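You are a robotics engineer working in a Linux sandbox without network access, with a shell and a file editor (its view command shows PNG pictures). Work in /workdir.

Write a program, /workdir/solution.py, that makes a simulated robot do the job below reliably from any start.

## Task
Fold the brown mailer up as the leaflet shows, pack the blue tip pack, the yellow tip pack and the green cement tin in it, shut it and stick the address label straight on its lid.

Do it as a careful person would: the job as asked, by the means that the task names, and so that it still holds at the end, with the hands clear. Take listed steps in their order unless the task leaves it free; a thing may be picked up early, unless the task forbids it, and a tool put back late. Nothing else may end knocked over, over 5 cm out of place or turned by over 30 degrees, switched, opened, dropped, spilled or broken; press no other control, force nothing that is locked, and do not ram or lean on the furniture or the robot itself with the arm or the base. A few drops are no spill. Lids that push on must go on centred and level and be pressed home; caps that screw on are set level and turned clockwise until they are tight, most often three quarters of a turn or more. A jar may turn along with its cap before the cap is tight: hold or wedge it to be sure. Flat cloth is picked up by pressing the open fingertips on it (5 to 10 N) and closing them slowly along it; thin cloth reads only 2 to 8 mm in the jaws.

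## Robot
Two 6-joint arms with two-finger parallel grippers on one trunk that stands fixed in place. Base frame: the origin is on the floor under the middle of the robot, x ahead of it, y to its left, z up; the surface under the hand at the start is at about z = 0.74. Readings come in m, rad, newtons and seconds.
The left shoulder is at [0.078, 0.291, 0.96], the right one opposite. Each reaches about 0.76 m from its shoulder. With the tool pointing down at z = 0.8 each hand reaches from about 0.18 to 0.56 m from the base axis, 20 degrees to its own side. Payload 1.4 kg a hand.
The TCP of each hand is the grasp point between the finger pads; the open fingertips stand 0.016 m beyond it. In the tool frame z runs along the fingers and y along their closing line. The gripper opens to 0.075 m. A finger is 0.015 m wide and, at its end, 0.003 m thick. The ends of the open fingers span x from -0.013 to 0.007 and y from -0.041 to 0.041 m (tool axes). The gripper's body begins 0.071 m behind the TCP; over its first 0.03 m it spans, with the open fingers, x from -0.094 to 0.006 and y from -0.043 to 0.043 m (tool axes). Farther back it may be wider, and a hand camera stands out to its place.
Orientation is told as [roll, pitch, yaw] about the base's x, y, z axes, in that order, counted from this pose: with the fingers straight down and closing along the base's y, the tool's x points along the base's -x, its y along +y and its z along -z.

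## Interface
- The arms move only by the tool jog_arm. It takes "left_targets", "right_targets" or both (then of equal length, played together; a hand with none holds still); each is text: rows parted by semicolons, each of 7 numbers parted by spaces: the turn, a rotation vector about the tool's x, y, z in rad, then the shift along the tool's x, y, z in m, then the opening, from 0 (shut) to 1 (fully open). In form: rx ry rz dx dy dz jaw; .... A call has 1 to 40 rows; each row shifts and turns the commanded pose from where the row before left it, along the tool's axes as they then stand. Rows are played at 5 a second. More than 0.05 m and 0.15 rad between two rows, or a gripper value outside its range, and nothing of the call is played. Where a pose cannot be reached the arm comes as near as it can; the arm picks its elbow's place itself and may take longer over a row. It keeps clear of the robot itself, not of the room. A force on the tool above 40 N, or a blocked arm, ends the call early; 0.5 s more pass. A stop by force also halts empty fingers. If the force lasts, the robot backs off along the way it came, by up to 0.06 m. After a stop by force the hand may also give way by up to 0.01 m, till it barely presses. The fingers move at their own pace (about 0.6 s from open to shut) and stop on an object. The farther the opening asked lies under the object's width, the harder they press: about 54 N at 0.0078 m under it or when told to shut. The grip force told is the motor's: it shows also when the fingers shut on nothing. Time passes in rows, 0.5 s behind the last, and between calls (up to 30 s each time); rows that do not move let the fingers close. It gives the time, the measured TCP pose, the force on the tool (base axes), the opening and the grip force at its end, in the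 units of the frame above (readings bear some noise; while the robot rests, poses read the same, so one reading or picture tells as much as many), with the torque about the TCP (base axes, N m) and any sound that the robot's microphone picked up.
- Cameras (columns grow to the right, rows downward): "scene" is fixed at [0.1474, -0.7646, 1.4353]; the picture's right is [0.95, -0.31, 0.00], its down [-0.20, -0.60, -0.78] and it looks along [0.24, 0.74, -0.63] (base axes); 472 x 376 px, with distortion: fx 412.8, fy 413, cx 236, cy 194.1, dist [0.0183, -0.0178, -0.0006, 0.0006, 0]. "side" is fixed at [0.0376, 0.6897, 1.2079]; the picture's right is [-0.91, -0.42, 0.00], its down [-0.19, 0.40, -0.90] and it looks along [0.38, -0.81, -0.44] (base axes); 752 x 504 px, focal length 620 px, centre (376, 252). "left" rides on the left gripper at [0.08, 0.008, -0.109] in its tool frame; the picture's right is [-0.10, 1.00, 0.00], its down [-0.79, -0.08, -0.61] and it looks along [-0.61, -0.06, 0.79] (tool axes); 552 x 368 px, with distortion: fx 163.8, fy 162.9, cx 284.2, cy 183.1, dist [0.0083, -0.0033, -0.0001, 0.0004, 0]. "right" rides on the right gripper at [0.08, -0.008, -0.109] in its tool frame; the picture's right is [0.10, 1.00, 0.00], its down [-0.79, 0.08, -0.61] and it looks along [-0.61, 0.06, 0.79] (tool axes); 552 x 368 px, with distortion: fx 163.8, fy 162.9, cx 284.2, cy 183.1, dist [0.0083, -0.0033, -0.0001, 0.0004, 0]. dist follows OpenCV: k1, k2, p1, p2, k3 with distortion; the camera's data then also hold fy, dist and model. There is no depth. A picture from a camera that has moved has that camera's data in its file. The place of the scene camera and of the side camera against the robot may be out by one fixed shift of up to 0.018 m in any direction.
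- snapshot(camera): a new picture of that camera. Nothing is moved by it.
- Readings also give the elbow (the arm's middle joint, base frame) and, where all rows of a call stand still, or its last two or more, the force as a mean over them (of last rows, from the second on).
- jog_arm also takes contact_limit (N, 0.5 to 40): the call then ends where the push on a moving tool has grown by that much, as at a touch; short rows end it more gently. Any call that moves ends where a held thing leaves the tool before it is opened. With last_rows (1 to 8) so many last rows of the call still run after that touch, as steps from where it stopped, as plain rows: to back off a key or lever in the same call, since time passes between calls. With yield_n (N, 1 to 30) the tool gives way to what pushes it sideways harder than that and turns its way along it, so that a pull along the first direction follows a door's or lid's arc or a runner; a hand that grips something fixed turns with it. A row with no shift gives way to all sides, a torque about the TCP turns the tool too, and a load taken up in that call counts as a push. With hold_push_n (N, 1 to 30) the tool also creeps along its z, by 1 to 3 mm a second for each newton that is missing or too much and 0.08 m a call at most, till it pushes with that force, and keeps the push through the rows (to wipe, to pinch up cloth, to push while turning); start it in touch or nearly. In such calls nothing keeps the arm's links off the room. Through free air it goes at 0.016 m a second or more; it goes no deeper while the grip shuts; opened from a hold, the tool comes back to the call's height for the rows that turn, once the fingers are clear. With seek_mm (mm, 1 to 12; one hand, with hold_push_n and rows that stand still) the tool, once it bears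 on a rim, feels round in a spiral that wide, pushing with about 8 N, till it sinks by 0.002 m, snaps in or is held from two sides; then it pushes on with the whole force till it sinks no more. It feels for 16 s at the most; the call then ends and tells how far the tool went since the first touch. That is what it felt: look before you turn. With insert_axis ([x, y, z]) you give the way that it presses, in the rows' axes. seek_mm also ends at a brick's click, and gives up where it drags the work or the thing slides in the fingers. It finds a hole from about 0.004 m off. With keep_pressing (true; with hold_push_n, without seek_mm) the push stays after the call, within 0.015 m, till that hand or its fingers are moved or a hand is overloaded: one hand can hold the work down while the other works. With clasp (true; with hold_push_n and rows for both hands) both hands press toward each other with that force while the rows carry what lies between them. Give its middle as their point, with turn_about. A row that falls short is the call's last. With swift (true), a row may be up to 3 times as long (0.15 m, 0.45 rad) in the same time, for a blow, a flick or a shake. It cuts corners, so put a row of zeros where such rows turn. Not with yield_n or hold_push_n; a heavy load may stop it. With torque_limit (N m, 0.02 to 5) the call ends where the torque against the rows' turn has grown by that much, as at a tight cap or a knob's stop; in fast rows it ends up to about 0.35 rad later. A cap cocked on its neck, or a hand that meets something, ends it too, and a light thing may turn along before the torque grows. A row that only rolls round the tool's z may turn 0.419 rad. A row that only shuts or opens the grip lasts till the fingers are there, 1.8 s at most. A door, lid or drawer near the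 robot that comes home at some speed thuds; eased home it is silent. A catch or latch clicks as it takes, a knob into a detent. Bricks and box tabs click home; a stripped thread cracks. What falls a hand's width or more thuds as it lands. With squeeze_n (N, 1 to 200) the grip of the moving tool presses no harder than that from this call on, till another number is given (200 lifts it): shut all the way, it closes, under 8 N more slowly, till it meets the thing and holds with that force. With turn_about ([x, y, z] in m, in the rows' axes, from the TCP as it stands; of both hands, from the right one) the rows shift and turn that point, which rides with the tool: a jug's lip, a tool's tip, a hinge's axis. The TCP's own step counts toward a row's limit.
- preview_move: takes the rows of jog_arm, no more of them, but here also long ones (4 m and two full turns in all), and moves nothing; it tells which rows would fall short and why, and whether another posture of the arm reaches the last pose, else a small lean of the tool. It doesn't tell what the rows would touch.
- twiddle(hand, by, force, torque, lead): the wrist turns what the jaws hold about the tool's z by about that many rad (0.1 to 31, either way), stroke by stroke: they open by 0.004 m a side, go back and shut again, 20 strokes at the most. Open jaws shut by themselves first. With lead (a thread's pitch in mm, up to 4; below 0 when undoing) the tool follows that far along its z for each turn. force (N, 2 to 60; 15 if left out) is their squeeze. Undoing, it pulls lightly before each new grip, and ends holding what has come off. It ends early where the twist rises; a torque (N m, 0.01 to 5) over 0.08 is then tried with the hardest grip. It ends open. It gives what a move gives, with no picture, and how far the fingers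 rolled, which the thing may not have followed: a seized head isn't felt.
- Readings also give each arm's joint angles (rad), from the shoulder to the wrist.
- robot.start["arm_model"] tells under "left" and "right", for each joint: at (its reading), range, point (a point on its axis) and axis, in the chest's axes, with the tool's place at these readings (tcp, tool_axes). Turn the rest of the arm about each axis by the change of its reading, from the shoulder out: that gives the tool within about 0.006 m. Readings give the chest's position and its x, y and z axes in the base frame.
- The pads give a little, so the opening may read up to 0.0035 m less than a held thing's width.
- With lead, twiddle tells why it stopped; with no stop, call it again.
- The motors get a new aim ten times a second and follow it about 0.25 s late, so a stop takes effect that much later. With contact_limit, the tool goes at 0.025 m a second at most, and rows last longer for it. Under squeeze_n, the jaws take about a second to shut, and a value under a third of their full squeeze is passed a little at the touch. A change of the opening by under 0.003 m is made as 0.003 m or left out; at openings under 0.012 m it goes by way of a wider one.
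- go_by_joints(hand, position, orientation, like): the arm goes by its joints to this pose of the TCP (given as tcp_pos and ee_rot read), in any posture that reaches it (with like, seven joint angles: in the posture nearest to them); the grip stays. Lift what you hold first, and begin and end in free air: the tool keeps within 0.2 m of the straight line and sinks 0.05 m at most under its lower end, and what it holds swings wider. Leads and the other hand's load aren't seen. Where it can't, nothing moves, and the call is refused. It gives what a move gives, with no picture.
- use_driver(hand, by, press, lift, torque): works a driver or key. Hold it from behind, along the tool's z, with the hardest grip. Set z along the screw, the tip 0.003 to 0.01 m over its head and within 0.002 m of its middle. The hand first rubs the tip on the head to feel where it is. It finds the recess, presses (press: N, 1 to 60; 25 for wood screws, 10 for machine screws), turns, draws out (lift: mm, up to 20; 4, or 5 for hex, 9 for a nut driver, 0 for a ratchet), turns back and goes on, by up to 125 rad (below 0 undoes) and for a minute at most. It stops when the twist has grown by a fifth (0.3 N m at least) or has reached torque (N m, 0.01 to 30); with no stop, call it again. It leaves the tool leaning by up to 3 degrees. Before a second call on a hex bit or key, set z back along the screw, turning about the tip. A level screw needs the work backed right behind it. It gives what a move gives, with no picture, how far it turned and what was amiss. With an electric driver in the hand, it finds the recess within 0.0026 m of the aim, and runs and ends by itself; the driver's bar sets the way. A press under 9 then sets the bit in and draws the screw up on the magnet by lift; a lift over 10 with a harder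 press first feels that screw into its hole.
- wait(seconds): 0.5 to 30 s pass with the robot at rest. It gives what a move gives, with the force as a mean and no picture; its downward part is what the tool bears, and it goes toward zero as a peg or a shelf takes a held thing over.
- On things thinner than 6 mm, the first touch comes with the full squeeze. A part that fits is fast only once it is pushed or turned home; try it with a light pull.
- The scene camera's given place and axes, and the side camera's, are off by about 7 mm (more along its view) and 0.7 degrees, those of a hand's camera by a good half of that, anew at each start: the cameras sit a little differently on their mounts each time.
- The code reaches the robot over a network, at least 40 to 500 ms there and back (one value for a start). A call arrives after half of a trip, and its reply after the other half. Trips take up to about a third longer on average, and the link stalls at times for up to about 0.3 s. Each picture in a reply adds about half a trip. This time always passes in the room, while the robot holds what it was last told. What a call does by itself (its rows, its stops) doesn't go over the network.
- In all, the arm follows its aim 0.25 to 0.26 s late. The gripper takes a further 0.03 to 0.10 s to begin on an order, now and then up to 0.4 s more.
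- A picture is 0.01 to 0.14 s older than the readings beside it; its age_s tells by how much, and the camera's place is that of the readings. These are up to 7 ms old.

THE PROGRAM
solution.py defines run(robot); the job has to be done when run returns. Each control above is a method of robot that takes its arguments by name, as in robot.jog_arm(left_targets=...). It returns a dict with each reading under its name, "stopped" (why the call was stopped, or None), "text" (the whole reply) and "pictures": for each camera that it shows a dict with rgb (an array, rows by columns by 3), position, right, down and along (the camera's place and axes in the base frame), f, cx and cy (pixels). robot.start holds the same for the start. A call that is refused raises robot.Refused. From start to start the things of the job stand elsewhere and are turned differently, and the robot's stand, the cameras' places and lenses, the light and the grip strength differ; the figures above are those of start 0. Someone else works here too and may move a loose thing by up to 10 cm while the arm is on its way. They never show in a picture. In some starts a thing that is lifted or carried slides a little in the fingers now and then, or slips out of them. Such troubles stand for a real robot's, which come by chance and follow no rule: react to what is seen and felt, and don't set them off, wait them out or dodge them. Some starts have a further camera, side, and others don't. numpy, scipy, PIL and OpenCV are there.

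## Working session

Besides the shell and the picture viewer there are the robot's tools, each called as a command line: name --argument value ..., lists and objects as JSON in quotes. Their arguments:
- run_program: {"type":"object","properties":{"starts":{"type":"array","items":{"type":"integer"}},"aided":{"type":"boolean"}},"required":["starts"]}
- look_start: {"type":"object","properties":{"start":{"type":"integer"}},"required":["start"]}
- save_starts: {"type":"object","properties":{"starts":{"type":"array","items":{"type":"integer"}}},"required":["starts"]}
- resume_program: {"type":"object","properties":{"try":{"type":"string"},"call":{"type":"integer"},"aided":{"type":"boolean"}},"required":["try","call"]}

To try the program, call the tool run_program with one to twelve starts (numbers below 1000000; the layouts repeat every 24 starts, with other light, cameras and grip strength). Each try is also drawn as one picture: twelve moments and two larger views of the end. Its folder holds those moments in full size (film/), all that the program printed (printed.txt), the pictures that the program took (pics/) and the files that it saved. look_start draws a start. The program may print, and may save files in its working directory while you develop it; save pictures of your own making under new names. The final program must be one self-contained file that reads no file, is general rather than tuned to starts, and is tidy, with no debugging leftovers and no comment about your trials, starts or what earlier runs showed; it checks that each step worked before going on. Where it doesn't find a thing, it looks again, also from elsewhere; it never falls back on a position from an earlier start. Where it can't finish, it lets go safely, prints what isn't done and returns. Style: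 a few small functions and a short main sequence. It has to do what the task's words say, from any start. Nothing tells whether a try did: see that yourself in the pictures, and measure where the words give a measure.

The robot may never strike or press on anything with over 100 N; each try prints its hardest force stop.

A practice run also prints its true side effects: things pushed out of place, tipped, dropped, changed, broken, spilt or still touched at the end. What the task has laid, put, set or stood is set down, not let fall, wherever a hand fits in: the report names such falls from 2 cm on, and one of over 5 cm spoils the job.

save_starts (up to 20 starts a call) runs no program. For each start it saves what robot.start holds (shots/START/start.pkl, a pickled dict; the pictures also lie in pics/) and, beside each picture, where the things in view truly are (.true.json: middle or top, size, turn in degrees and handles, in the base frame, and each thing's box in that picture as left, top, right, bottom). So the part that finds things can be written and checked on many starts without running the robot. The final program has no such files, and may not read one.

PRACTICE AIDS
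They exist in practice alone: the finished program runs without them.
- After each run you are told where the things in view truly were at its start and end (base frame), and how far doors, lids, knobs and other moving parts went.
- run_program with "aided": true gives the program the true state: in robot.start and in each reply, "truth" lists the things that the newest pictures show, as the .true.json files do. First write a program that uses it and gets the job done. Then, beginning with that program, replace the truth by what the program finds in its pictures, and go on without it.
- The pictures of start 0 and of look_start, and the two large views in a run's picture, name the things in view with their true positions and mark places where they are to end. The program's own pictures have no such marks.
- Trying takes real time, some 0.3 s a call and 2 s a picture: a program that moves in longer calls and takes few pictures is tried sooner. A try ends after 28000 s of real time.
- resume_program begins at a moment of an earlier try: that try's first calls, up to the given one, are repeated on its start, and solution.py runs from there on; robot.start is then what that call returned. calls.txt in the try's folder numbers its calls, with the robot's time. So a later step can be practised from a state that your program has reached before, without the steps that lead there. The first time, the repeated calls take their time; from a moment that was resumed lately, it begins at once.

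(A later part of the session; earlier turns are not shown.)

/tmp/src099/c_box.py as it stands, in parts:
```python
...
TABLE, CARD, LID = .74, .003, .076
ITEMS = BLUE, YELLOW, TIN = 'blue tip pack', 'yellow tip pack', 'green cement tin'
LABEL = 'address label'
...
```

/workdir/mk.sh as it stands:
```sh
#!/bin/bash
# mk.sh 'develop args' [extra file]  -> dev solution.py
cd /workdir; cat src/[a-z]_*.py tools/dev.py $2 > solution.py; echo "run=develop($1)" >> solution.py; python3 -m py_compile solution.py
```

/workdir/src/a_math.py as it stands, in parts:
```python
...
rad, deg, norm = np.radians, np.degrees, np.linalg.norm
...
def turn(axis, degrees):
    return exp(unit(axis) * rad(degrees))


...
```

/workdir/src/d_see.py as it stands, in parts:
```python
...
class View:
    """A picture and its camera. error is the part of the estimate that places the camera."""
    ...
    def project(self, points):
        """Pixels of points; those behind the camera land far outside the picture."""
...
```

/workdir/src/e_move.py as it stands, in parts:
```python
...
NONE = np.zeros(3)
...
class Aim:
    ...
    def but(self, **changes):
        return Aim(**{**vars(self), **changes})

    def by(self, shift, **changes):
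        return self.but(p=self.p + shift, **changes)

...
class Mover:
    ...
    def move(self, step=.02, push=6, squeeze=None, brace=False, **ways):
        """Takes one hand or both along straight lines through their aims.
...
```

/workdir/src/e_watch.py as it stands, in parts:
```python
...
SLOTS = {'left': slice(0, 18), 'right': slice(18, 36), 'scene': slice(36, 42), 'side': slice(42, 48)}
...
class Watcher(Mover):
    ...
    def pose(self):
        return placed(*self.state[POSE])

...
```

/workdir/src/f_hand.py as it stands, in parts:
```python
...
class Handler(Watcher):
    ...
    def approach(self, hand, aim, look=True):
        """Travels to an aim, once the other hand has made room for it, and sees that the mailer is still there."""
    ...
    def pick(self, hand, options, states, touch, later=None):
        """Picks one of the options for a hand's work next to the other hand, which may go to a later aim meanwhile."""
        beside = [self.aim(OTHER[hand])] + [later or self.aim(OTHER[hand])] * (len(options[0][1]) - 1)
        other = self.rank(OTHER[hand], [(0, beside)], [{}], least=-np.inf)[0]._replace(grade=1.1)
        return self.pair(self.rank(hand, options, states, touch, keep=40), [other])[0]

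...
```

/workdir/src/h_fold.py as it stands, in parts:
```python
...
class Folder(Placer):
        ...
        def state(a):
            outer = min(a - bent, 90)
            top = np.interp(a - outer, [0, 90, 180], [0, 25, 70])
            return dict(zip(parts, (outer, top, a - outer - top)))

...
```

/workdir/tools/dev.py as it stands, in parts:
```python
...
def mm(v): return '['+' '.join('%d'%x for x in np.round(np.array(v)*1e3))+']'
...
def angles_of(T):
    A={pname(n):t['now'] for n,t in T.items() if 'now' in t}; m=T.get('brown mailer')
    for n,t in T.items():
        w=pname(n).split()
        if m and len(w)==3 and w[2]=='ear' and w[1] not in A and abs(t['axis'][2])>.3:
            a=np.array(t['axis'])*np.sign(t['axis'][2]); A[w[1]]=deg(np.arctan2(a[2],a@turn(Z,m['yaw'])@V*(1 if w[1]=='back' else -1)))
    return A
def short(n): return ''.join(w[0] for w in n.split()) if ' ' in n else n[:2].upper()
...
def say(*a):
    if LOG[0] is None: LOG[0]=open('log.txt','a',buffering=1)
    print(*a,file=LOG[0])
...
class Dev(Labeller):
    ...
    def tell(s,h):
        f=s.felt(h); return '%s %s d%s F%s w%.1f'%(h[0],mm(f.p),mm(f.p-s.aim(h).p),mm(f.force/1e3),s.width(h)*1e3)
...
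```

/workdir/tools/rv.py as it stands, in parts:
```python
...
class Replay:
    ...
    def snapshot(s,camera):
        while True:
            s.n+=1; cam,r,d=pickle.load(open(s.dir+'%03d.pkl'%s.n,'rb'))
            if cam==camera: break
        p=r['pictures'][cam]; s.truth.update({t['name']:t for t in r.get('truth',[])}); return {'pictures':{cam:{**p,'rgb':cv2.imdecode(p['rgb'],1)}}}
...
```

```bash
cd /workdir; cat src/f_hand.py src/g_place.py
```

```text
# ---------------------------------------------------------------- handling

SURVEY = [(.38, .12, .91, 15, -25, 0), (.43, .16, .87, 35, -35, 30), (.49, .06, .88, 18, 0, 40), (.36, -.04, .87, 10, 0, 90),
          (.33, .07, .88, 0, 0, -30), (.4, .03, .87, 8, 0, -90), (.47, -.06, .87, 30, 10, -40), (.36, .05, .87, 38, 30, -20)]
LOOKOUTS = [(.36, .3, .95, 35, 0, 0), (.25, .25, .95, 0, 0, 60), (.45, .2, .97, 50, 20, 0)]
LENS, FOCUS = np.array([.08, 0, -.109]), np.array([.01, 0, .1])
Load = namedtuple('Load', 'grip low high')


def pointing(out, tilt, roll):
    """Tool axes with the fingers tilted from straight down toward a level direction; unrolled, the camera is behind them."""
    return axes(out * np.sin(rad(tilt)) - Z * np.cos(rad(tilt)), -out) @ turn(Z, roll)


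class Handler(Watcher):
    """Moves that all steps share."""
    keeper = None

    def hover(self, hand, x, y, z, tilt, swing=0, roll=0, jaw=OPEN):
        """Travels to a place given for the left hand, or to its mirror image for the right one."""
        (R, t), arm = self.pose, self.arms[hand]
        place = np.array([x, y * arm.side, z])
        out = turn(Z, swing * arm.side) @ unit((place - arm.foot) * [1, 1, 0])
        self.travel(hand, Aim(place, pointing(out, tilt, roll * arm.side), jaw).moved(R.T, -R.T @ t))

    def leave(self, hand):
        """Takes a pressing hand off its work."""
        if self.goal[hand].force.any():
            slack = self.aim(hand).but(force=NONE)
            self.move(**{hand: [slack, slack.by(Z * .01), slack.by(unit(Z - slack.R[:, 2]) * .05)]})

    def park(self, *hands):
        """Puts hands up on their own sides."""
        for hand in hands:
            self.leave(hand)
            if norm(self.goal[hand].tcp - [.3, .3 * self.arms[hand].side, .97]) > .03:
                self.hover(hand, .3, .3, .97, 17, jaw=self.goal[hand].jaw)

    def approach(self, hand, aim, look=True):
        """Travels to an aim, once the other hand has made room for it, and sees that the mailer is still there."""
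        other = OTHER[hand]
        there = self.arms[hand].balls(self.solve(hand, [aim])[0][0], aim.jaw)
        busy = self.goal[other].force.any() or self.goal[other].jaw == 0
        if not busy and gap_between(there, self.arms[other].balls(self.joints(other), OPEN)) < .04:
            self.park(other)
        self.leave(hand)
        self.travel(hand, aim)
        if look and self.look(hand) > .018:
            raise Failed('the mailer has moved')

    def touch_down(self, hand, aim, push=6, look=True):
        """Comes down gently on an aim, and presses."""
        self.approach(hand, aim.by(Z * .045), look)
        self.move(**{hand: [aim.by(Z * h, force=NONE) for h in (.008, .004, .001, -.001)] + [aim.but(force=aim.force * Z)]}, push=push)

    def grasped(self, hand, low=.0008, high=.005):
        self.trace('pinch', hand)
        if not low < self.width(hand) < high:
            raise Failed(f'the {hand} hand missed its grip')

    def pinch(self, hand, aim, way=None, high=.005):
        """Comes in along the fingers, or from another way, and shuts them on card."""
        aim = aim.on(TIP).but(force=NONE, jaw=.03)
        self.approach(hand, aim.by(-aim.R[:, 2] * .055 if way is None else way))
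        self.move(**{hand: [aim, aim.but(jaw=0)]}, step=.012, squeeze=200)
        self.grasped(hand, high=high)
        if norm(self.felt(hand).p - aim.p) > .016:
            raise Failed(f'the {hand} hand has run into the card')

    def let_go(self, hand, jaw=.03, back=.055, up=0.):
        aim = self.felt(hand).on(TIP).but(force=NONE)
        self.move(**{hand: [aim, aim.but(jaw=jaw), aim.by(Z * up - aim.R[:, 2] * back, jaw=jaw)]})

    def steady(self, hand):
        """Sees that a hand that holds the mailer has not slipped off it."""
        self.trace('steady', hand)
        if self.felt(hand).p[2] < self.aim(hand).p[2] - .01:
            raise Failed(f'the {hand} hand has slipped off')

    def carries(self, hand):
        """Whether a hand still has the thing that it took."""
        if hand in self.loads and not self.loads[hand].low < self.width(hand) < self.loads[hand].high:
            self.unload(hand)
        return hand in self.loads

    def unload(self, hand):
        del self.loads[hand]
        self.arms[hand].load = np.zeros((0, 4))

    def back_off(self):
        """Frees the hands from whatever they touch but do not carry, and parks them. One that keeps the mailer in shape stays."""
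        hands = [hand for hand in HANDS if hand != self.keeper]
        for hand in sorted(hands, key=self.holding):
            with suppress(Failed):
                if self.carries(hand):
                    self.move(**{hand: self.felt(hand).by(Z * .04, force=NONE)})
                elif self.felt(hand).tcp[2] < .21:
                    self.let_go(hand, np.clip(self.width(hand) + .01, .025, OPEN))
        for hand in sorted(hands, key=lambda hand: -self.felt(hand).tcp[2]):
            with suppress(Failed):
                self.park(hand)

    def put_back(self):
        """Sets what the hands still carry down where they took it."""
        self.keeper = None
        for hand in filter(self.carries, HANDS):
            grip = self.loads[hand].grip.moved(self.pose[0].T, -self.pose[0].T @ self.pose[1])
            with suppress(Failed):
                self.approach(hand, grip.by(Z * .05), look=False)
                self.move(**{hand: grip}, step=.008)
                self.unload(hand)
        self.back_off()

    def stands(self, hand, spots, brace=NONE, height=CARD):
        """Ways for a hand to press the mailer down with both fingertips, each as hard as the soft arm may."""
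        arm, (R, t) = self.arms[hand], self.pose
        costs, aims = [], []
        for (cost, spot), tilt, swing, flip in product(spots, (12, 28, 42), range(-120, 121, 30), (0, 180)):
            out = turn(Z, swing) @ unit(((t - arm.foot) @ R + [*spot, 0]) * [1, 1, 0])
            costs.append(cost)
            aims.append(Aim([*spot, height], pointing(out, tilt, flip), .03, brace - 25 * Z, TOE if flip else HEEL))
        q = self.solve(hand, aims)[0]
        forces = np.maximum(25 * np.minimum(*(bearable(arm.effort(q, R @ f - 25 * Z)) for f in (NONE, 1.3 * brace))), 13)
        slacks = arm.slack(self.solve(hand, [aim.by(Z * .05) for aim in aims])[0])
        return [(cost + (25 - f) / 40, [aim.but(force=brace - f * Z)])
                for cost, aim, f, slack in zip(costs, aims, forces, slacks) if slack > -.05]

    def team(self, hand, options, states, touch, spots, brace=NONE):
        """Picks one of the options for a hand's work, and has the other hand hold the mailer down for it."""
        other = OTHER[hand]
        work = self.rank(hand, options, states, touch, keep=40)
        stands = self.stands(other, spots, brace)
        held = self.aim(other).but(force=brace + self.aim(other).force * Z)
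        if self.holding(other):
            stands += [(cost - .25, [held]) for cost, spot in spots if norm(held.p[:2] - spot) < .015]
        choice, stand = self.pair(work, self.rank(other, stands, states, keep=400))
        if stands[stand][1][0] is not held:
            self.leave(hand)
            self.touch_down(other, stands[stand][1][0])
        return choice

    def pick(self, hand, options, states, touch, later=None):
        """Picks one of the options for a hand's work next to the other hand, which may go to a later aim meanwhile."""
        beside = [self.aim(OTHER[hand])] + [later or self.aim(OTHER[hand])] * (len(options[0][1]) - 1)
        other = self.rank(OTHER[hand], [(0, beside)], [{}], least=-np.inf)[0]._replace(grade=1.1)
        return self.pair(self.rank(hand, options, states, touch, keep=40), [other])[0]

    def watch(self, hand, point, normal):
        """Brings a hand's camera near to a face, as squarely as the hand can get at it."""
        arm, (R, t) = self.arms[hand], self.pose
        out, options = unit((point + (t - arm.foot) @ R) * [1, 1, 0]), []
        for tilt, swing, roll in product((5, 15, 25, 35, 45), (-30, 0, 30), range(-120, 121, 30)):
            aim = Aim(point, pointing(turn(Z, swing) @ out, tilt, roll), OPEN, point=FOCUS)
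            options.append((1 + unit(aim.R @ (FOCUS - LENS)) @ normal, [aim]))
        self.approach(hand, options[self.pick(hand, options, [{}], [])][1][0], look=False)

    def check(self, name, expected, least, **spans):
        """Looks whether a crease that has just been bent has stayed so."""
        self.angles[name] = expected
        self.look(*HANDS, 'scene', spans={**spans, name: (0, expected + 20)})
        if self.angles[name] < least:
            raise Failed(f'the {name} has not stayed up')

    def persist(self, step, *creases, tries=4):
        """Runs a step. If it fails, the hands back off, look at the creases in question and try again."""
        for self.attempt in range(tries):
            try:
                return step()
            except Failed as trouble:
                if self.attempt == tries - 1:
                    raise
                print(f'Trying again, as {trouble}.')
            self.back_off()
            for _ in range(2):
                with suppress(Failed):
                    self.look(*HANDS, *self.fixed, spans={name: (0, 90 if name == 'lid' else 110) for name in creases if name not in self.locked})

    def calibrate(self):
        """Finds the flat blank, and learns the errors of arms and cameras from pictures of it."""
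        self.forget()
        views = [self.view(name) for name in (*HANDS, *self.fixed)]
        self.search(views, range(-180, 180, 30))
        self.state[POSE][2] = (self.state[POSE][2] + 270) % 360 - 270
        self.unsettle(.02, 4)
        for hand in HANDS:
            self.park(OTHER[hand])
            for place in SURVEY:
                self.hover(hand, *place)
                views.append(self.view(hand))
            self.sight_fingers([view for view in views if view.name == hand])
        self.park('right')
        met = self.refine(views, (2, 1.5, 1, .5, .25, .1, 0, 0))
        self.trace('look', views, met)
        if met < .8:
            raise Failed('the flat mailer is not to be made out')

    def locate(self, name):
        """Finds a thing with all cameras, if need be from other places."""
        hand = 'right' if name == LABEL else 'left'
        for place in LOOKOUTS:
            with suppress(Failed):
                return self.find(name, [self.view(camera) for camera in (hand, *self.fixed)])
            self.hover(hand, *place)
        self.find(name, [self.view(hand)])

    def sight(self, hand, name, closely=True):
        """Looks at a thing from near by, and sees that it is still where it was."""
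        before, view = self.things[name], self.view(hand)
        self.find(name, [view, self.view('scene')], view if closely else None)
        if norm(self.things[name].centre - before.centre) > .02:
            raise Failed(f'the {name} has moved')

    def place_of(self, name):
        """A thing's middle and turn in the mailer's frame."""
        (R, t), thing = self.pose, self.things[name]
        return (thing.centre - t) @ R, thing.yaw - self.state[POSE][2]


# ---------------------------------------------------------------- making room

MIDWAY = np.array([.395, -.01, -90])
FLOOR = np.array([(u, v, 0) for u, v in product((-.04, 0, .04), np.arange(-.05, .28, .04))])
FINGER_ROOM = [('front', (.17, -.09, 0)), ('front', (.13, -.135, 0))] + [
    (f'{side} {name}', (s * u, v, z)) for side, s in SIDES.items() for name, u, v, z in
    [('outer', .275, -.015, 0), ('outer', .275, .015, 0), ('back ear', .173, .09, 0), ('back ear', .215, .095, .06), ('wing', .23, 0, .07)]]
HANDLES = [(0, 'outer', .135, 0), (0, 'back ear', .118, .09), (0, 'front ear', .118, -.09), (.2, 'base', .07, 0), (.25, 'back', .07, .09)]


def leaning(tilt, yaw=0):
    """Tool axes with the jaws level and the fingers pointing down and ahead."""
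    return turn(Z, yaw) @ turn(U, tilt) @ axes(-Z, -V)


def laid_at(places, points):
    """Points of the mailer when it lies at some places."""
    return np.concatenate([points @ R.T + t for R, t in starmap(placed, places)])


def lack(room, need):
    return max(1 - room / need, 0)


class Placer(Handler):
    def handles(self, name, goal, square):
        """Ways to slide an item to a place: with two fingertips on its top or, if it is too far for that, between the fingers."""
        (centre, yaw), (R, t) = self.place_of(name), self.pose
        out, start, end = (p * [1, 1, 0] for p in (centre - (self.arms['left'].foot - t) @ R, centre, (goal - t) @ R))
        heading, spin = deg(np.arctan2(-out[0], out[1])), (-yaw % 180 - 90) * (square and name != TIN)
        top, pull = Z * SIZES[name][2] - .008 * unit(out), 2 * unit(end - start) - 5 * Z
        stations = [(k, start + (end - start) * k) for k in np.linspace(0, 1, 5)]
        for tilt, swing, share in product((5, 20, 35), (-30, -15, 0, 15, 30), (1, .5, 0)):
            yield tilt / 300 + abs(swing) / 200 + (1 - share) * abs(spin) / 200, [
                Aim(p + top, leaning(tilt - k * square * max(tilt - 25, 0), heading + swing + k * share * spin), .022, pull, HEEL)
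                for k, p in stations]
        along, end_of = (heading, NONE) if name == TIN else (heading + (yaw - heading) % 180 - 90, .024 * V)
        for tilt, skew, share in product((35, 42, 48, 52, 55), (-25, 0, 25), (1, .5, 0)):
            yield .4 + abs(skew) / 100 + abs(along + skew) * (1 - share) / 300, [
                Aim(p - turn(Z, along * (1 - k * share)) @ end_of + .012 * Z, leaning(tilt, (along + skew) * (1 - k * share)), OPEN)
                for k, p in stations]

    def best_handle(self, name, goal, square):
        return self.rank('left', list(self.handles(name, goal, square)), [{}], [name, 'leaflet'], least=-.06, keep=1)[0]

    def shift(self, name, goal, square=False):
        """Slides an item to a place; with square, it is turned to lie fore and aft."""
        best = self.best_handle(name, goal, square)
        self.trace('pair', best, best)
        self.approach('left', list(self.handles(name, goal, square))[best.index][1][0].by(Z * .045), look=False)
        self.sight('left', name, closely=False)
        start, *_, end = list(self.handles(name, goal, square))[best.index][1]
        if start.force.any():
            self.move(left=[start.by(Z * h, force=NONE) for h in (.008, .004, .001)] + [start.but(force=-5 * Z), start, end], step=.015, push=3)
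            self.leave('left')
        else:
            jaw = SIZES[name][1] - .012
            self.move(left=[start.by(Z * .004), start] + [start.but(jaw=jaw)] * 5, step=.008, squeeze=10)
            self.trace('pinch', 'left')
            self.move(left=[end.by(Z * .002, jaw=jaw), end.but(jaw=jaw)], step=.008)
            self.let_go('left', OPEN, .02, .045)
        self.things[name] = self.things[name].moved(*goal[:2], self.things[name].yaw)
        self.locate(name)

    def carried_to(self, aim, place):
        """Aims that ride with the mailer from where it lies to a place."""
        R, t = self.pose
        return [aim.moved(R.T @ T, (s - t) @ R) for T, s in starmap(placed, np.linspace(self.state[POSE], place, 4))]

    def slide(self, place):
        """Drags the mailer to a place with the fingertips of both hands on its lid if it is shut, else on its flat parts."""
        flat, options = [name for name, (R, _) in fold(self.angles).items() if R[2, 2] > .997], {}
        for hand, s in SIDES.items():
            if 'lid' in self.locked:
                stands = self.stands(hand, [(0, (s * .072, v)) for v in (-.025, 0, .025)], height=LID)
            else:
                stands = self.stands(hand, [(cost, (s * u, v)) for cost, name, u, v in HANDLES if name in flat or f'{hand} {name}' in flat])
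            options[hand] = [(cost, self.carried_to(aim.but(force=-7 * Z), place)[::3]) for cost, (aim,) in stands]
        chosen = self.pair(*(self.rank(hand, options[hand], [{}], ['lid'], keep=60) for hand in HANDS))
        aims = {hand: options[hand][k][1][0] for hand, k in zip(HANDS, chosen)}
        for hand in HANDS:
            self.touch_down(hand, aims[hand], push=3)
        ways = {hand: self.carried_to(aim, place) for hand, aim in aims.items()}
        self.move(step=.01, push=3, **{hand: [b.but(force=b.force + 3 * unit(b.p - a.p)) for a, b in zip(way, way[1:])] + way[-1:]
                                       for hand, way in ways.items()})
        self.move(**{hand: way[-1].by((way[-1].p - self.felt(hand).p) * [1, 1, 0]) for hand, way in ways.items()})
        self.state[POSE] = place
        for hand in HANDS:
            self.leave(hand)
        self.unsettle(.006, 2)
        self.look(*HANDS, 'scene')

    def take_wall(self, hand):
        """Takes a finished side wall between the fingers."""
        grip = Aim([SIDES[hand] * .095, -.01, .05], leaning(29))
        self.pinch(hand, grip, high=.016)
        return grip

    def take_ear(self, hand):
        """Pinches an ear that stands on the flat back wall."""
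        grips = [Aim([SIDES[hand] * .095, .092, .028], leaning(tilt), force=-1.5 * Z) for tilt in range(10, 31, 5)]
        grip = grips[self.pick(hand, [(k / 50, [grip]) for k, grip in enumerate(grips)], [{}], [hand + ' back ear'])]
        self.pinch(hand, grip)
        return grip

    def tow(self, place):
        """Draws the mailer to a place by a finished side wall, or else by an ear."""
        hand = 'left' if self.state[POSE][1] > place[1] and ('left outer' in self.locked or not self.locked) else 'right'
        self.park(OTHER[hand])
        self.move(**{hand: self.carried_to((self.take_wall if self.locked else self.take_ear)(hand), place)}, step=.01)
        self.state[POSE] = place
        self.let_go(hand, back=.08)
        self.unsettle(.006, 2)
        self.look(hand, 'scene')

    def bring(self, place):
        """Moves the mailer toward a place, by at most a moderate turn."""
        way = place - self.state[POSE]
        standing = 'lid' not in self.locked and min(self.angles['left outer'], self.angles['right outer']) > 20
        (self.tow if standing else self.slide)(self.state[POSE] + way / np.ceil(abs(way[2]) / 32 + .01))

    def shape(self):
        """Points all over the mailer as it is folded now, and points where the fingers will still need room."""
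        solid = Solid((np.eye(3), NONE), self.angles)
        rim = apply(solid.turns[RIM_PANEL], RIM_POINT) + solid.shifts[RIM_PANEL]
        floor = FLOOR[FLOOR[:, 1] < (1 if self.angles['back'] < 30 else .05)]
        return np.vstack([rim[::2], floor]), np.array([point for name, point in FINGER_ROOM if self.angles[name] < 30])

    def crowding(self, places, sheet, fingers):
        """What it costs to move the mailer through some places and to work on it at the last one; also the items in the way."""
        points = np.vstack([laid_at(places, sheet), laid_at(places[-1:], fingers)])
        room, feeder = {name: self.things[name].gaps(points).min() for name in ITEMS}, self.blocks()['feeder'].gaps(points)
        blocking = [name for name in ITEMS if room[name] < .003 and name not in self.stuck]
        cost = sum(.3 if name in blocking else .04 * lack(room[name], .015) + 40 * max(-room[name], 0) for name in ITEMS)
        cost += lack(feeder.min(), .01) + .5 * lack(feeder[-len(fingers):].min(), .045)
        cost += 20 * (max(points[:, 0].max() - self.depth, 0) + max(self.edge - .03 - points[:, 0].min(), 0))
        return cost, blocking

    def plan(self, fuss, sheet, fingers):
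        """Chooses the working place, and the places on the way there. Gives also the items that have to make way."""
        def awkward(home):
            room = laid_at([home], fingers)
            return (fuss * abs(home - MIDWAY) @ [1, 1, .005]
                    + 50 * (max(self.edge - room[:, 0].min(), 0) + max(room[:, 1].max() - self.brink, 0)))

        def swept(path):
            return np.vstack([np.linspace(a, b, 8) for a, b in zip([here, *path], path)])
        here, crowding = self.state[POSE].copy(), partial(self.crowding, sheet=sheet, fingers=fingers)
        homes = np.array(list(product(np.arange(.395, .466, .01), np.arange(-.12, .111, .01), range(-100, -79, 5))))
        homes = sorted(homes, key=lambda home: awkward(home) + crowding([home])[0])[:12]
        detours = list(product((-.03, 0, .03), (-.06, -.03, 0, .03), (-10, 0, 10)))
        paths = [path for home in homes for path in [[home]] + [[(here + home) / 2 + detour, home] for detour in detours]]
        path = min(paths, key=lambda path: awkward(path[-1]) + crowding(swept(path))[0] + .04 * len(path)
                   + .5 * separation(np.array([here, *path[:-1]]), np.array(path)).sum())
        return path, swept(path), crowding(swept(path))[1]

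    def refuges(self, name, needed, near, square=False):
        """The places near another one to which an item can be slid, clear of some points; the best comes first."""
        def cost(goal):
            way = [item.moved(*p) for p in np.linspace([*item.centre[:2], yaw], [*goal[:2], 0 if square else yaw], 6)[1:]]
            corners = way[-1].corners()
            return (norm(goal - near) + lack(way[-1].gaps(needed).min(), .015) + .3 * lack(way[-1].gaps(others).min(), .025)
                    + lack(min(block.gaps(np.vstack([lying, others])).min() for block in way) + .01, .012)
                    + 50 * (max(self.edge - corners[:, 0].min(), 0) + max(corners[:, 1].max() - self.brink, 0) + max(goal[0] - self.depth, 0)))
        item, lying = self.things[name], laid_at([self.state[POSE]], self.shape()[0])
        yaw = (item.yaw + 90) % 180 - 90
        others = np.vstack([thing.corners() for other, thing in self.things.items() if other != name])
        goals = near + [(dx, dy, 0) for dx, dy in product(np.arange(-.15, .151, .015), repeat=2)]
        costs = np.array([cost(goal) for goal in goals])
        return list(goals[costs.argsort()][:(costs < .7).sum()])

    def survey(self):
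        """Finds the things, and notes how far the table and the free room are known to reach."""
        sheet = laid_at([self.state[POSE]], self.shape()[0])
        self.edge = sheet[:, 0].min() - .03 * self.attempt
        for name in (LABEL, *ITEMS):
            self.locate(name)
        points = np.vstack([sheet, *(self.things[name].corners() for name in ITEMS)])
        self.edge, self.brink = points[:, 0].min() - .002, points[:, 1].max() + .02
        self.depth = max(self.depth, sheet[:, 0].max())

    def lay_out(self, fuss=2.5):
        """Slides the mailer to a working place where both hands get at it, and the items out of its way.
        The more fuss, the more trouble is taken for the very best place."""
        self.stuck, self.fuss, (sheet, fingers) = set(), fuss, self.shape()
        for _ in range(10):
            path, places, blocking = self.plan(fuss, sheet, fingers)
            self.trace('plan', np.round(path, 3), blocking)
            self.home, needed = path[-1], np.vstack([laid_at(places[::-2], sheet), laid_at(path[-1:], fingers)])
            goals = blocking and self.refuges(blocking[0], needed, self.things[blocking[0]].centre)
            if goals and norm(goals[0] - self.things[blocking[0]].centre) > .005:
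                self.shift(blocking[0], goals[0])
            elif blocking:
                self.stuck.add(blocking[0])
            elif separation(self.state[POSE], self.home) > .012:
                self.bring(path[0])
            else:
                return
        raise Failed('there is no room for the mailer')

    def settle(self, play=.025):
        """Brings the mailer back if it is off its working place; after a mishap, the items are looked for again."""
        if self.locked:
            for _ in range(4):
                if separation(self.state[POSE], self.home) > play:
                    self.bring(self.home)
        elif self.attempt or separation(self.state[POSE], self.home) > play:
            for name in ITEMS:
                self.locate(name)
            if separation(self.state[POSE], self.home) > play or self.crowding([self.state[POSE]], *self.shape())[1]:
                self.lay_out(self.fuss)
```

```bash
cd /workdir; cat tools/dev.py; cat src/e_watch.py
```

```text
import os, pickle, re, time
np.set_printoptions(precision=2,suppress=True,linewidth=200)
def mm(v): return '['+' '.join('%d'%x for x in np.round(np.array(v)*1e3))+']'
def pname(n):
    n=n[13:]
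    return {'front wall':'front','back wall':'back'}.get(n) or n.replace(' wall top',' top').replace(' wall','').replace('lid wing','wing').replace('tuck flap','tuck').replace('lid tuck','tuck')
def angles_of(T):
    A={pname(n):t['now'] for n,t in T.items() if 'now' in t}; m=T.get('brown mailer')
    for n,t in T.items():
        w=pname(n).split()
        if m and len(w)==3 and w[2]=='ear' and w[1] not in A and abs(t['axis'][2])>.3:
            a=np.array(t['axis'])*np.sign(t['axis'][2]); A[w[1]]=deg(np.arctan2(a[2],a@turn(Z,m['yaw'])@V*(1 if w[1]=='back' else -1)))
    return A
def short(n): return ''.join(w[0] for w in n.split()) if ' ' in n else n[:2].upper()
def notes(r): return ' // '.join(l for l in r['text'].split('\n') if l and not l.startswith(('t:','left_','right_','chest','left joints','right joints','stops so far')))
LOG=[None]
def say(*a):
    if LOG[0] is None: LOG[0]=open('log.txt','a',buffering=1)
    print(*a,file=LOG[0])
class Count:
    def __init__(s,r,n): s.r=r; s.n=n; s.start=r.start; s.Refused=r.Refused; s.truth=s.old={}
    def __getattr__(s,name):
        def f(**k):
            s.n+=1
            try: r=getattr(s.r,name)(**k)
            except s.Refused as e: say('  REFUSED',s.n,name,str(e)[:150]); raise
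            if name=='go_by_joints': say('  anchor',s.n,k['hand'],mm(np.array(r[k['hand']+'_tcp_pos'])-k['position']),round(r['t']-s.bot.last['t'],1))
            if name=='snapshot':
                s.truth.update({t['name']:t for t in r.get('truth',[])})
                os.makedirs('views',exist_ok=True); pic=r['pictures'][k['camera']]
                pickle.dump((k['camera'],{**s.bot.last,**r,'pictures':{k['camera']:{**pic,'rgb':cv2.imencode('.png',pic['rgb'])[1]}}},s.bot.dump()),open('views/%03d.pkl'%s.n,'wb'))
            else:
                s.old=s.truth or s.old; s.truth={}
                if notes(r): say('  NOTE',s.n,notes(r)[:160])
            return r
        return f
class Done(Exception): pass
class Dev(Labeller):
    first=last=ck=None; off=np.zeros(3); n_edges=0; shown={}; stage=0; dry=False
    def __init__(s,robot):
        start=robot.start; s.robot=Count(robot,0); s.robot.bot=s; s.skip=0
        if s.ck:
            d=pickle.load(open(s.ck,'rb')); d=d[2] if type(d) is tuple else d; s.robot.start={**start,'arm_model':d['am'],'pictures':dict.fromkeys(d['fixed']),'chest position':d['chest']}
        s.asleep=bool(s.ck); Labeller.__init__(s,s.robot); s.asleep=False; s.am=s.robot.start['arm_model']; s.chest=s.robot.start['chest position']
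        if s.ck: s.restore(d); s.skip=s.stage+1; s.stage=0
    def anchor(s,h):
        if not s.asleep: return Labeller.anchor(s,h)
        s.command[h],s.wanted[h]=s.measured(h),s.joints(h)
    def dump(s):
        d={k:v for k,v in vars(s).items() if k not in('robot','arms','goal','things','last','skip','loads','watching','asleep')}
        return deepcopy(dict(d,goal={h:vars(g) for h,g in s.goal.items()},things={n:tuple(b) for n,b in s.things.items()},load=s.arms['left'].load,n=s.robot.n,rload=s.arms['right'].load,held={h:(vars(l.grip),*l[1:]) for h,l in s.loads.items()}))
    def restore(s,d):
        d=deepcopy(d); s.state[:]=d.pop('state'); s.robot.n=d.pop('n'); s.arms['left'].load=d.pop('load'); s.arms['right'].load=d.pop('rload',np.zeros((0,4))); s.loads={h:Load(Aim(**l[0]),*l[1:]) for h,l in d.pop('held',{}).items()}; s.goal={h:Aim(**g) for h,g in d.pop('goal').items()}; s.things={n:Block(*b) for n,b in d.pop('things').items()}; vars(s).update(d); s.command={h:(*c[:2],s.goal[h].jaw) for h,c in s.command.items()}
    def persist(s,step,*a,**k):
        s.stage+=1
        if s.stage<s.skip: return
        name=getattr(step,'__name__',None) or step.func.__name__+' '+str(step.args[0])
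        say('==',s.stage,name,'call',s.robot.n,'t',s.last['t'])
        def logged():
            try: return step()
            except Failed as e: say('  FAILED',s.robot.n,e); raise
        Labeller.persist(s,logged,*a,**{**k,**({'tries':s.tries} if s.tries else {})})
        if not s.dry: pickle.dump(s.dump(),open('ck%d.pkl'%s.stage,'wb'))
        if s.stage==s.stop: raise Done
    def pack_all(s):
        if s.skip<=14: return Labeller.pack_all(s)
        for u,floor in (.034, CARD), (-.034, CARD), (0, .021):
            waiting=sorted([n for n in ITEMS if n in s.things] or ITEMS,key=lambda n:n in s.things and s.stage+1>=s.skip and (s.best_grip(n) is None,s.things[n].centre[0]))
            s.persist(partial(s.pack,waiting[0],u,floor),tries=5)
    def glance(s,kind):
        if not s.peek or s.fine and s.stage not in s.fine: return ''
        s.robot.truth={}; os.makedirs('peek',exist_ok=True); os.makedirs('views',exist_ok=True)
        for c in s.fixed[::-1][:s.peek]:
            s.robot.n+=1; r=s.robot.r.snapshot(camera=c); p=r['pictures'][c]; s.robot.truth.update({t['name']:t for t in r.get('truth',[])})
            v=View(c,p,s.state[SLOTS[c]]); x,y=v.project(s.pose[1]+Z*.08).astype(int); k=int(.19*v.f/norm(v.position-s.pose[1]))
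            cv2.imwrite('peek/%03d_%s.png'%(s.robot.n,kind),cv2.resize(cv2.getRectSubPix(p['rgb'][...,::-1].copy(),(2*k,2*k),(int(x),int(y))),(360,360),interpolation=cv2.INTER_CUBIC))
        if kind!='step': pickle.dump((None,None,s.dump()),open('views/%03d.pkl'%s.robot.n,'wb'))
        T=s.robot.truth; m=T.get('brown mailer'); A=angles_of(T)
        return '| '+(m and '%s %.0f tilt%g '%(mm(m['centre']),m['yaw'],m['tilt']) or '')+' '.join('%s%.0f'%(short(n),a) for n,a in sorted(A.items()) if n not in s.locked and abs(a)>2.5 and (s.stage not in(12,13) or n[:4]!=('righ' if s.stage==12 else 'left') or 'ear' in n))
    def snap(s,kind,cams=('right',),h='right',thing=LABEL):
        os.makedirs('peek',exist_ok=True); os.makedirs('views',exist_ok=True); T={}
        for c in cams:
            s.robot.n+=1; r=s.robot.r.snapshot(camera=c); p=r['pictures'][c]; T.update({t['name']:t for t in r.get('truth',[])})
            pickle.dump((c,{**s.last,**r,'pictures':{c:{**p,'rgb':cv2.imencode('.png',p['rgb'])[1]}}},s.dump()),open('views/%03d.pkl'%s.robot.n,'wb'))
            v=View(c,p,s.state[SLOTS[c]],*((s.arms[c],s.joints(c)) if c in HANDS else ())); w=s.felt(h).on(TIP).moved(*s.pose).p; x,y=v.project(w).astype(int); k=int(.085*v.f/norm(v.position-w))
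            cv2.imwrite('peek/%03d_%s.png'%(s.robot.n,kind),cv2.resize(cv2.getRectSubPix(p['rgb'][...,::-1].copy(),(2*k,2*k),(int(x),int(y))),(360,360),interpolation=cv2.INTER_CUBIC))
        t=T.get(thing); say('  snap',s.robot.n,kind,s.tell(h),t and '| %s %.0f tilt%s'%(mm(t['centre']),t['yaw'],t.get('tilt')))
    def tell(s,h):
        f=s.felt(h); return '%s %s d%s F%s w%.1f'%(h[0],mm(f.p),mm(f.p-s.aim(h).p),mm(f.force/1e3),s.width(h)*1e3)
    def follow(s,hand,at,marks,*a,**k):
        try: Labeller.follow(s,hand,at,marks,*a,**k)
        finally: say('  follow',round(marks[-1]),s.tell(hand),s.glance('follow'))
    def trace(s,kind,*a):
        T=s.robot.old if kind=='look' and len(a[0])>8 else s.robot.truth
        if kind=='count': s.n_edges=a[0]
        elif kind=='step':
            if s.stage in s.steps: say('   step',round(a[1]),s.tell(a[0]),s.tell(OTHER[a[0]]),s.glance('step'))
        elif kind=='travel':
            if a[2].max()>.7 or a[3][:,3:5].min()<0: say('  travel',a[0][0],'%.1f'%a[2].max(),'qtscogl'[a[2].argmax()],*(mm(x[3:5]) for x in (a[3][0],a[3].min(0),a[3][-1])))
        elif kind=='pair':
            gap=min(gap_between(a[0].true,a[1].true).min(),gap_between(a[0].told,a[1].told).min()) if a[0] is not a[1] else .099
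            say('  pair',a[0].index,a[1].index,'%.2f'%a[0].margins[0],mm(a[0].margins[1:]),'%.2f'%a[1].margins[0],mm(a[1].margins[1:]),mm([gap]))
        elif kind=='look':
            m=T.get('brown mailer'); A=angles_of(T); e=''
            if m:
                d=s.state[POSE]-[*m['centre'][:2],m['yaw']]
                if len(a[0])>8: s.off=d; say('  offsets',*(deg(s.arms[h].error[:6]).round(1) for h in HANDS),d)
                d=d-s.off; e='err%s %.1f'%(mm(d[:2]),d[2])+(' TILT %g'%m['tilt'] if m['tilt'] else '')
            say('  look',s.robot.n,''.join(v.name[0] if v.name!='side' else 'S' for v in a[0][:5]),'q%.2f n%d'%(a[1],s.n_edges),mm(s.state[48:50]),'%.1f'%s.state[50],e,
                ' '.join('%s%.0f'%(short(n),s.angles[n])+('(%.0f)'%A[n] if n in A else '') for n in CREASES if n not in s.locked and (abs(s.angles[n]-s.shown.get(n,0))>2.5 or abs(A.get(n,s.angles[n])-s.angles[n])>3.5 and n[-3:] not in('top','ner'))))
            s.shown={n:s.angles[n] if abs(s.angles[n]-s.shown.get(n,0))>2.5 else s.shown.get(n,0) for n in CREASES}
        elif kind=='found':
            b,t=s.things[a[0]],T.get(a[0]); say('  found',short(a[0]),'%.2f'%s.score,mm(b.centre[:2]),'%.0f'%b.yaw,*(['err',mm((b.centre-t['centre'])[:2]-s.off[:2]),'%.1f'%((b.yaw-t['yaw']-s.off[2]+90)%180-90)] if t else []))
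        elif kind=='snap':
            if s.peek: s.snap(a[0],('right',) if a[0] in('lifted','held','up') else s.fixed[-1:])
        elif kind=='spot': s.score=a[1]
        elif kind=='plan': say('  plan',*('%.3f,%.3f,%.0f'%tuple(p) for p in a[0]),*map(short,a[1]))
        elif isinstance(a[0],str) and a[0] in HANDS: say('  '+kind,s.robot.n,s.tell(a[0]),s.glance(kind))
        else: say('  '+kind,*a)
Dev.stop=0
Dev.tries=Dev.peek=0; Dev.fine=Dev.steps=()
def develop(source=None,stage=0,stop=0,tries=0,peek=0,fine=(),view=0,todo='',steps=()):
    Dev.tries,Dev.peek,Dev.fine,Dev.steps=tries,peek,fine,steps
    def run(robot):
        start=os.getcwd().split('start')[-1]; Dev.stop=stop; Dev.ck=source and f'/workdir/runs/{source}_start{start}/ck{stage}.pkl'
        if view: Dev.ck=f'/workdir/runs/{source}_start{start}/views/{view:03d}.pkl'
        bot=Dev(robot)
        try:
            if todo: bot.attempt=0; bot.stage=bot.skip-1; exec(todo,globals(),{'b':bot}); raise Done
            fold_up(bot); bot.pack_all(); shut(bot); label(bot); bot.back_off(); say('DONE',bot.last['t'])
            for c in bot.fixed: bot.view(c)
        except Done: say('STOP',bot.robot.n)
        except Failed as e: print('FAILED at stage',bot.stage,e); say('GAVE UP')
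    return run


# ---------------------------------------------------------------- keeping track

SLOTS = {'left': slice(0, 18), 'right': slice(18, 36), 'scene': slice(36, 42), 'side': slice(42, 48)}
POSE, BENDS = slice(48, 51), slice(51, 67)
ARM_DOUBT = np.r_[rad([.35, .35, .4, 2.5, 1.3, 1.2]), .01, .003, .003, rad([.1, .3, .1]), [.004] * 3, rad([.3] * 3)]
ARM_BIAS = np.eye(18)[10] * rad(-.85)
CAMERA_DOUBT = np.r_[[.015] * 3, rad([.8] * 3)]


def placed(x, y, yaw):
    return turn(Z, yaw), np.array([x, y, TABLE])


def separation(a, b):
    return norm((a - b) * [1, 1, rad(.17)], axis=-1)


class Watcher(Mover):
    """Keeps one estimate, with its covariance, of the errors of arms and cameras and of the mailer's place and creases."""

    def __init__(self, robot):
        super().__init__(robot)
        self.state, self.things, self.locked, self.depth = np.zeros(BENDS.stop), {}, {}, .69
        self.arms = {hand: Arm(robot.start['arm_model'][hand], np.array(robot.start['chest position']), self.state[SLOTS[hand]])
                     for hand in HANDS}
        self.fixed = [name for name in ('scene', 'side') if name in robot.start['pictures']]
        self.forget()
        self.resume(*HANDS)

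    def forget(self):
        """Sets the estimate back to a flat blank somewhere in front of the robot."""
        self.angles = dict.fromkeys(CREASES, 0.)
        self.state[:] = np.r_[ARM_BIAS, ARM_BIAS, np.zeros(12), .4, 0, -90, np.zeros(len(CREASES))]
        self.cov = np.diag(np.r_[ARM_DOUBT, ARM_DOUBT, CAMERA_DOUBT, CAMERA_DOUBT, .02, .02, 4, np.ones(len(CREASES))] ** 2)

    @property
    def pose(self):
        return placed(*self.state[POSE])

    def blocks(self):
        """What the hands must keep off: the things found, and all that stands behind the work and beyond the feeder."""
        if LABEL not in self.things:
            return {'unknown': Block(np.array([.6, 0, TABLE]), 0, (.9, 2, .17))}
        label = self.things[LABEL]
        return {**self.things, 'feeder': feeder_under(label), 'leaflet': Block(np.array([self.depth + .2, -.4, TABLE]), 0, (.4, 1.3, .7)),
                'tools': Block(np.array([.6, label.centre[1] - .55, TABLE]), 0, (.9, .8, .18))}

    def view(self, name):
        """A new picture of a camera."""
        picture, rider = self.robot.snapshot(camera=name)['pictures'][name], ()
        if name in HANDS:
            force, spot = self.pose[0] @ self.felt(name).force, self.goal[name].spot
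            rider = self.arms[name], self.joints(name), self.arms[name].effort(self.joints(name), force, spot) * self.goal[name].force.any()
        view = View(name, picture, self.state[SLOTS[name]], *rider)
        view.mask(*map(np.concatenate, zip(*(self.arms[h].balls(self.joints(h), self.width(h)) for h in HANDS))))
        return view

    def rows(self, view, solid):
        """The rim points of a view, and how they move across the rim with the state and with the camera's jitter."""
        panels, points, out = view.rim(solid)
        pixels, normals, pulls = view.across(points, out)
        by_state, by_jitter = np.zeros((len(points), len(self.state))), -np.c_[pulls, np.cross(points - view.position, pulls)]
        by_state[:, SLOTS[view.name]] = by_jitter @ view.errors
        by_state[:, POSE] = np.c_[pulls[:, :2], rad(np.cross(points - self.pose[1], pulls)[:, 2])]
        by_state[:, BENDS] = solid.leverage(panels, points, pulls)
        return pixels, normals, norm(pulls, axis=1), by_state, by_jitter

    def refine(self, views, reaches=(2, 1, .5, .2, 0)):
        """Draws the estimate to the card's edges in the pictures. Gives the share of the edges that it has met."""
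        self.state[BENDS] = [self.angles[name] for name in CREASES]
        prior, n = self.state.copy(), len(self.state)
        information = block_diag(np.linalg.inv(self.cov), *(np.diag(view.wobble ** -2) for view in views))
        for view in views:
            view.errors = view.sensitivity()
        for reach in reaches:
            solid, parts = Solid(self.pose, self.angles), []
            for k, view in enumerate(views):
                pixels, normals, zoom, by_state, by_jitter = self.rows(view, solid)
                if len(pixels):
                    noise = np.hypot(.35, .0005 * zoom)
                    window = np.clip(reach * np.sqrt(dot(by_state @ self.cov, by_state)), 1.5 + 2 * noise, 30)
                    parts.append((np.c_[by_state, np.kron(np.eye(len(views))[k], by_jitter)], view.card_edges(pixels, normals, window),
                                  np.minimum(zoom / 1000, 1) / 3 / np.maximum(noise, window / 8) ** 2, np.maximum(noise, window / 4), noise))
            if not parts:
                return 0
            J, gaps, weights, scales, noise = map(np.concatenate, zip(*parts))
            met = np.isfinite(gaps)
            step, known, left = robust_fit(J[met], gaps[met], weights[met], scales[met], information,
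                                           np.r_[prior - self.state, -np.ravel([view.jitter for view in views])])
            self.state += step[:n]
            self.angles.update(zip(CREASES, self.state[BENDS]))
            for view, change in zip(views, step[n:].reshape(-1, 6)):
                view.jitter += change
                view.locate()
        self.cov = np.linalg.inv(known)[:n, :n]
        self.trace('count', len(gaps))
        return (abs(left) < 2.5 * noise[met]).sum() / max(len(gaps), 30)

    def unsettle(self, shift, spin, **bends):
        """Forgets the creases' old doubts, and allows for a slide of the mailer."""
        self.cov[BENDS], self.cov[:, BENDS] = 0, 0
        self.angles.update(self.locked)
        bends.update(dict.fromkeys(self.locked, .3))
        self.cov[BENDS, BENDS] = np.diag([bends.get(name, np.clip(abs(self.angles[name]) / 4, .7, 2.5)) ** 2 for name in CREASES])
        self.cov[POSE, POSE] += np.diag([shift, shift, spin]) ** 2

    def overlap(self, views, place=None, **angles):
        solid = Solid(self.pose if place is None else placed(*place), {**self.angles, **angles})
        return sum(view.overlap(solid) for view in views)

    def sight_fingers(self, views):
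        """Places a hand's camera against its own open fingers, as these pictures show them."""
        view = views[0]
        tcp, T = view.arm.true(view.q)[:2]
        H = np.zeros((3, len(self.state)))
        H[:, SLOTS[view.name]][:, 12:] = -np.c_[np.eye(3), np.cross(np.eye(3), (tcp - view.position) @ T).T]
        gain = self.cov @ H.T @ np.linalg.inv(H @ self.cov @ H.T + np.eye(3) * .0006 ** 2)
        self.state += gain @ np.median([view.finger_shift() for view in views], 0)
        self.cov -= gain @ H @ self.cov
        for view in views:
            view.locate()

    def scan(self, views, spans):
        """Sets each of some creases to the angle within its span that suits the pictures best."""
        for name, span in spans.items():
            marks, expected = steps(*span, 5), self.angles[name]
            scores = [self.overlap(views, **{name: a}) - 2 * np.sqrt(abs(a - expected)) for a in (expected, *marks)]
            self.angles[name] = (expected, *marks)[np.argmax(scores)]

    def search(self, views, spins=(-20, 0, 20)):
        """Finds the mailer anew, around the place where it was thought to be."""
        seeds = self.state[POSE] + list(product((-.07, 0, .07), (-.07, 0, .07), spins))
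        seeds = sorted(seeds, key=partial(self.overlap, views))[-3:]
        place = max((climb(partial(self.overlap, views), seed, [.03, .03, 10], 4) for seed in seeds), key=lambda found: found[1])[0]
        self.state[POSE] = place
        self.unsettle(.006, 2)

    def look(self, *names, spans=None):
        """Brings the estimate up to date with new pictures; if they do not fit, with all fixed cameras and then by a search.
        Gives how far the mailer was from its expected place."""
        prior, found = deepcopy((self.state, self.cov, self.angles)), []
        for effort in range(3):
            self.state[:], self.cov, self.angles = deepcopy(prior)
            if effort < 2:
                views = [self.view(name) for name in dict.fromkeys([*names, *self.fixed * effort])]
            else:
                self.search(views)
            self.scan(views, spans or {})
            self.unsettle(.004, 1.5, **dict.fromkeys(spans or {}, 5))
            found.append((self.refine(views), deepcopy((self.state, self.cov, self.angles))))
            if found[-1][0] > .65:
                break
        met, estimate = max(found, key=lambda fit: fit[0])
        self.state[:], self.cov, self.angles = estimate if met > .4 else prior
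        if met < .7:
            self.state[:POSE.start], self.cov = prior[0][:POSE.start], prior[1]
        self.trace('look', views, met)
        if met <= .4:
            raise Failed('the mailer is not to be made out')
        return separation(self.state[POSE], prior[0][POSE])

    def spot(self, name, views, within=1.):
        """A thing's rough place, from the pictures laid out on a level plane through it; None if it does not show.
        The smaller within is, the more closely it has to be at its last known place."""
        thing, cell = Block(Z * (TABLE + (FEEDER[2] if name == LABEL else SIZES[name][2] * .7)), 0, (*SIZES[name][:2], 1)), .003
        xs, ys = np.arange(.1 if name == LABEL else self.edge - .01, .9, cell), np.arange(*(-.65, -.05) if name == LABEL else (-.25, .6), cell)
        ground = xs[:, None, None] * U + ys[:, None] * V + thing.centre
        layers = np.array([sample(view.strength(name), view.project(ground)) for view in views])
        seen = np.isfinite(layers).sum(0)
        plan = np.nansum(layers, 0) / np.maximum(seen, 1)
        plan = np.where(seen > 0, plan, np.median(plan[seen > 0]) if seen.any() else 0).astype(np.float32)
        patch = np.arange(-35, 36)[:, None, None] * cell * U + np.arange(-35, 36)[:, None] * cell * V + thing.centre
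        found, odds = [], 0
        if name in self.things:
            away = norm((ground - self.things[name].centre)[..., :2], axis=-1)
            odds = .08 * np.exp(-(away / .015) ** 2) - .25 * (away / within) ** 2
        for yaw in range(-140, -39, 5) if name == LABEL else [0] if name == TIN else range(0, 180, 10):
            gap = thing._replace(yaw=yaw).gaps(patch)
            rim, rest = abs(gap + .002) < .005, ((gap > .012) & (gap < .022)) | ((gap < -.014) & (name != TIN))
            if name == LABEL:
                rim, rest = gap < 0, (gap > .003) & (feeder_under(thing._replace(yaw=yaw)).gaps(patch - Z * .03) < 0)
            scores = cv2.filter2D(plan, -1, (rim / rim.sum() - rest / rest.sum()).astype(np.float32)) + odds
            i, j = np.unravel_index(scores.argmax(), scores.shape)
            found.append((scores[i, j], xs[i], ys[j], yaw))
        score, *place = max(found)
        self.trace('spot', name, score)
        return place if score > (.35 if name == LABEL else .15) else None

    def find(self, name, views, near=None):
        """Finds a thing in the pictures; a view from near by has the last word on its place."""
        place = self.spot(name, views, .15) or name != LABEL and self.spot(name, views)
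        if not place:
            raise Failed(f'the {name} is not to be seen')
        thing = Block(Z * (TABLE + (FEEDER[2] if name == LABEL else SIZES[name][2] / 2)), 0, SIZES[name])
        for width, chosen in (.005, views), (.0025, views), (.0015, [near] if near else views):
            place = matched(name, chosen, lambda p: [thing.moved(*p).corners()], place, [1, 1, 1000 * (name != TIN)], width)[0]
        self.things[name] = thing.moved(*place)
        self.trace('found', name)
```

```bash
cd /workdir; cat > exp/z1.py <<'EOF'

def tr(b,tag,h='left',cams=None):
    T={}; os.makedirs('peek',exist_ok=True)
    for c in cams or b.fixed[::-1]:
        b.robot.n+=1; r=b.robot.r.snapshot(camera=c); p=r['pictures'][c]; T.update({t['name']:t for t in r.get('truth',[])})
        if c==b.fixed[-1]:
            v=View(c,p,b.state[SLOTS[c]]); x,y=v.project(b.pose[1]+Z*.06).astype(int); k=int(.15*v.f/norm(v.position-b.pose[1]))
            cv2.imwrite('peek/%03d_%s.png'%(b.robot.n,tag),cv2.resize(cv2.getRectSubPix(p['rgb'][...,::-1].copy(),(2*k,2*k),(int(x),int(y))),(360,360),interpolation=cv2.INTER_CUBIC))
    A=angles_of(T); m=T.get('brown mailer')
    say(' ',tag,b.robot.n,b.tell(h),m and '%s %.0f t%g'%(mm(m['centre']),m['yaw'],m['tilt']),' '.join('%s%.1f'%(short(n),A[n]) for n in ('lid','tuck','front','back','left wing','right wing','left top','right top') if n in A),
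        *['%s%s'%(short(n),mm((np.array(t['centre'])-m['centre'])@turn(Z,m['yaw']))) for n,t in T.items() if m and n in (*ITEMS,LABEL)])
def x(b):
    tr(b,'start')
    for spot,F in ((-.045,-.02),15),((-.045,-.04),22):
        stands=b.stands('left',[(0,spot)],height=LID)
        aim=stands[b.pick('left',stands,[{'lid':90}],['lid'])][1][0]
        b.approach('left',aim.by(Z*.045),look=False); tr(b,'above')
        b.move(left=[aim.by(Z*h,force=NONE) for h in (.02,.012,.008)],push=3); tr(b,'h8')
        b.move(left=[aim.by(Z*h,force=NONE) for h in (.004,.001,-.001)],push=3); tr(b,'h0')
        b.move(left=aim.but(force=-6*Z),push=3); tr(b,'F6')
        b.move(left=aim.but(force=-F*Z),push=3); tr(b,'F')
        b.move(left=aim.but(force=NONE),push=3); tr(b,'F0')
        b.move(left=aim.by(Z*.01,force=NONE),push=3); tr(b,'up10')
        b.move(left=aim.by(Z*.04,force=NONE),push=3); tr(b,'up40')
        b.robot.wait(seconds=10); tr(b,'wait')
Dev.x=x
EOF
./mk.sh "source='131',stage=20,todo='b.x()'" exp/z1.py
```

```text
(no output)
```

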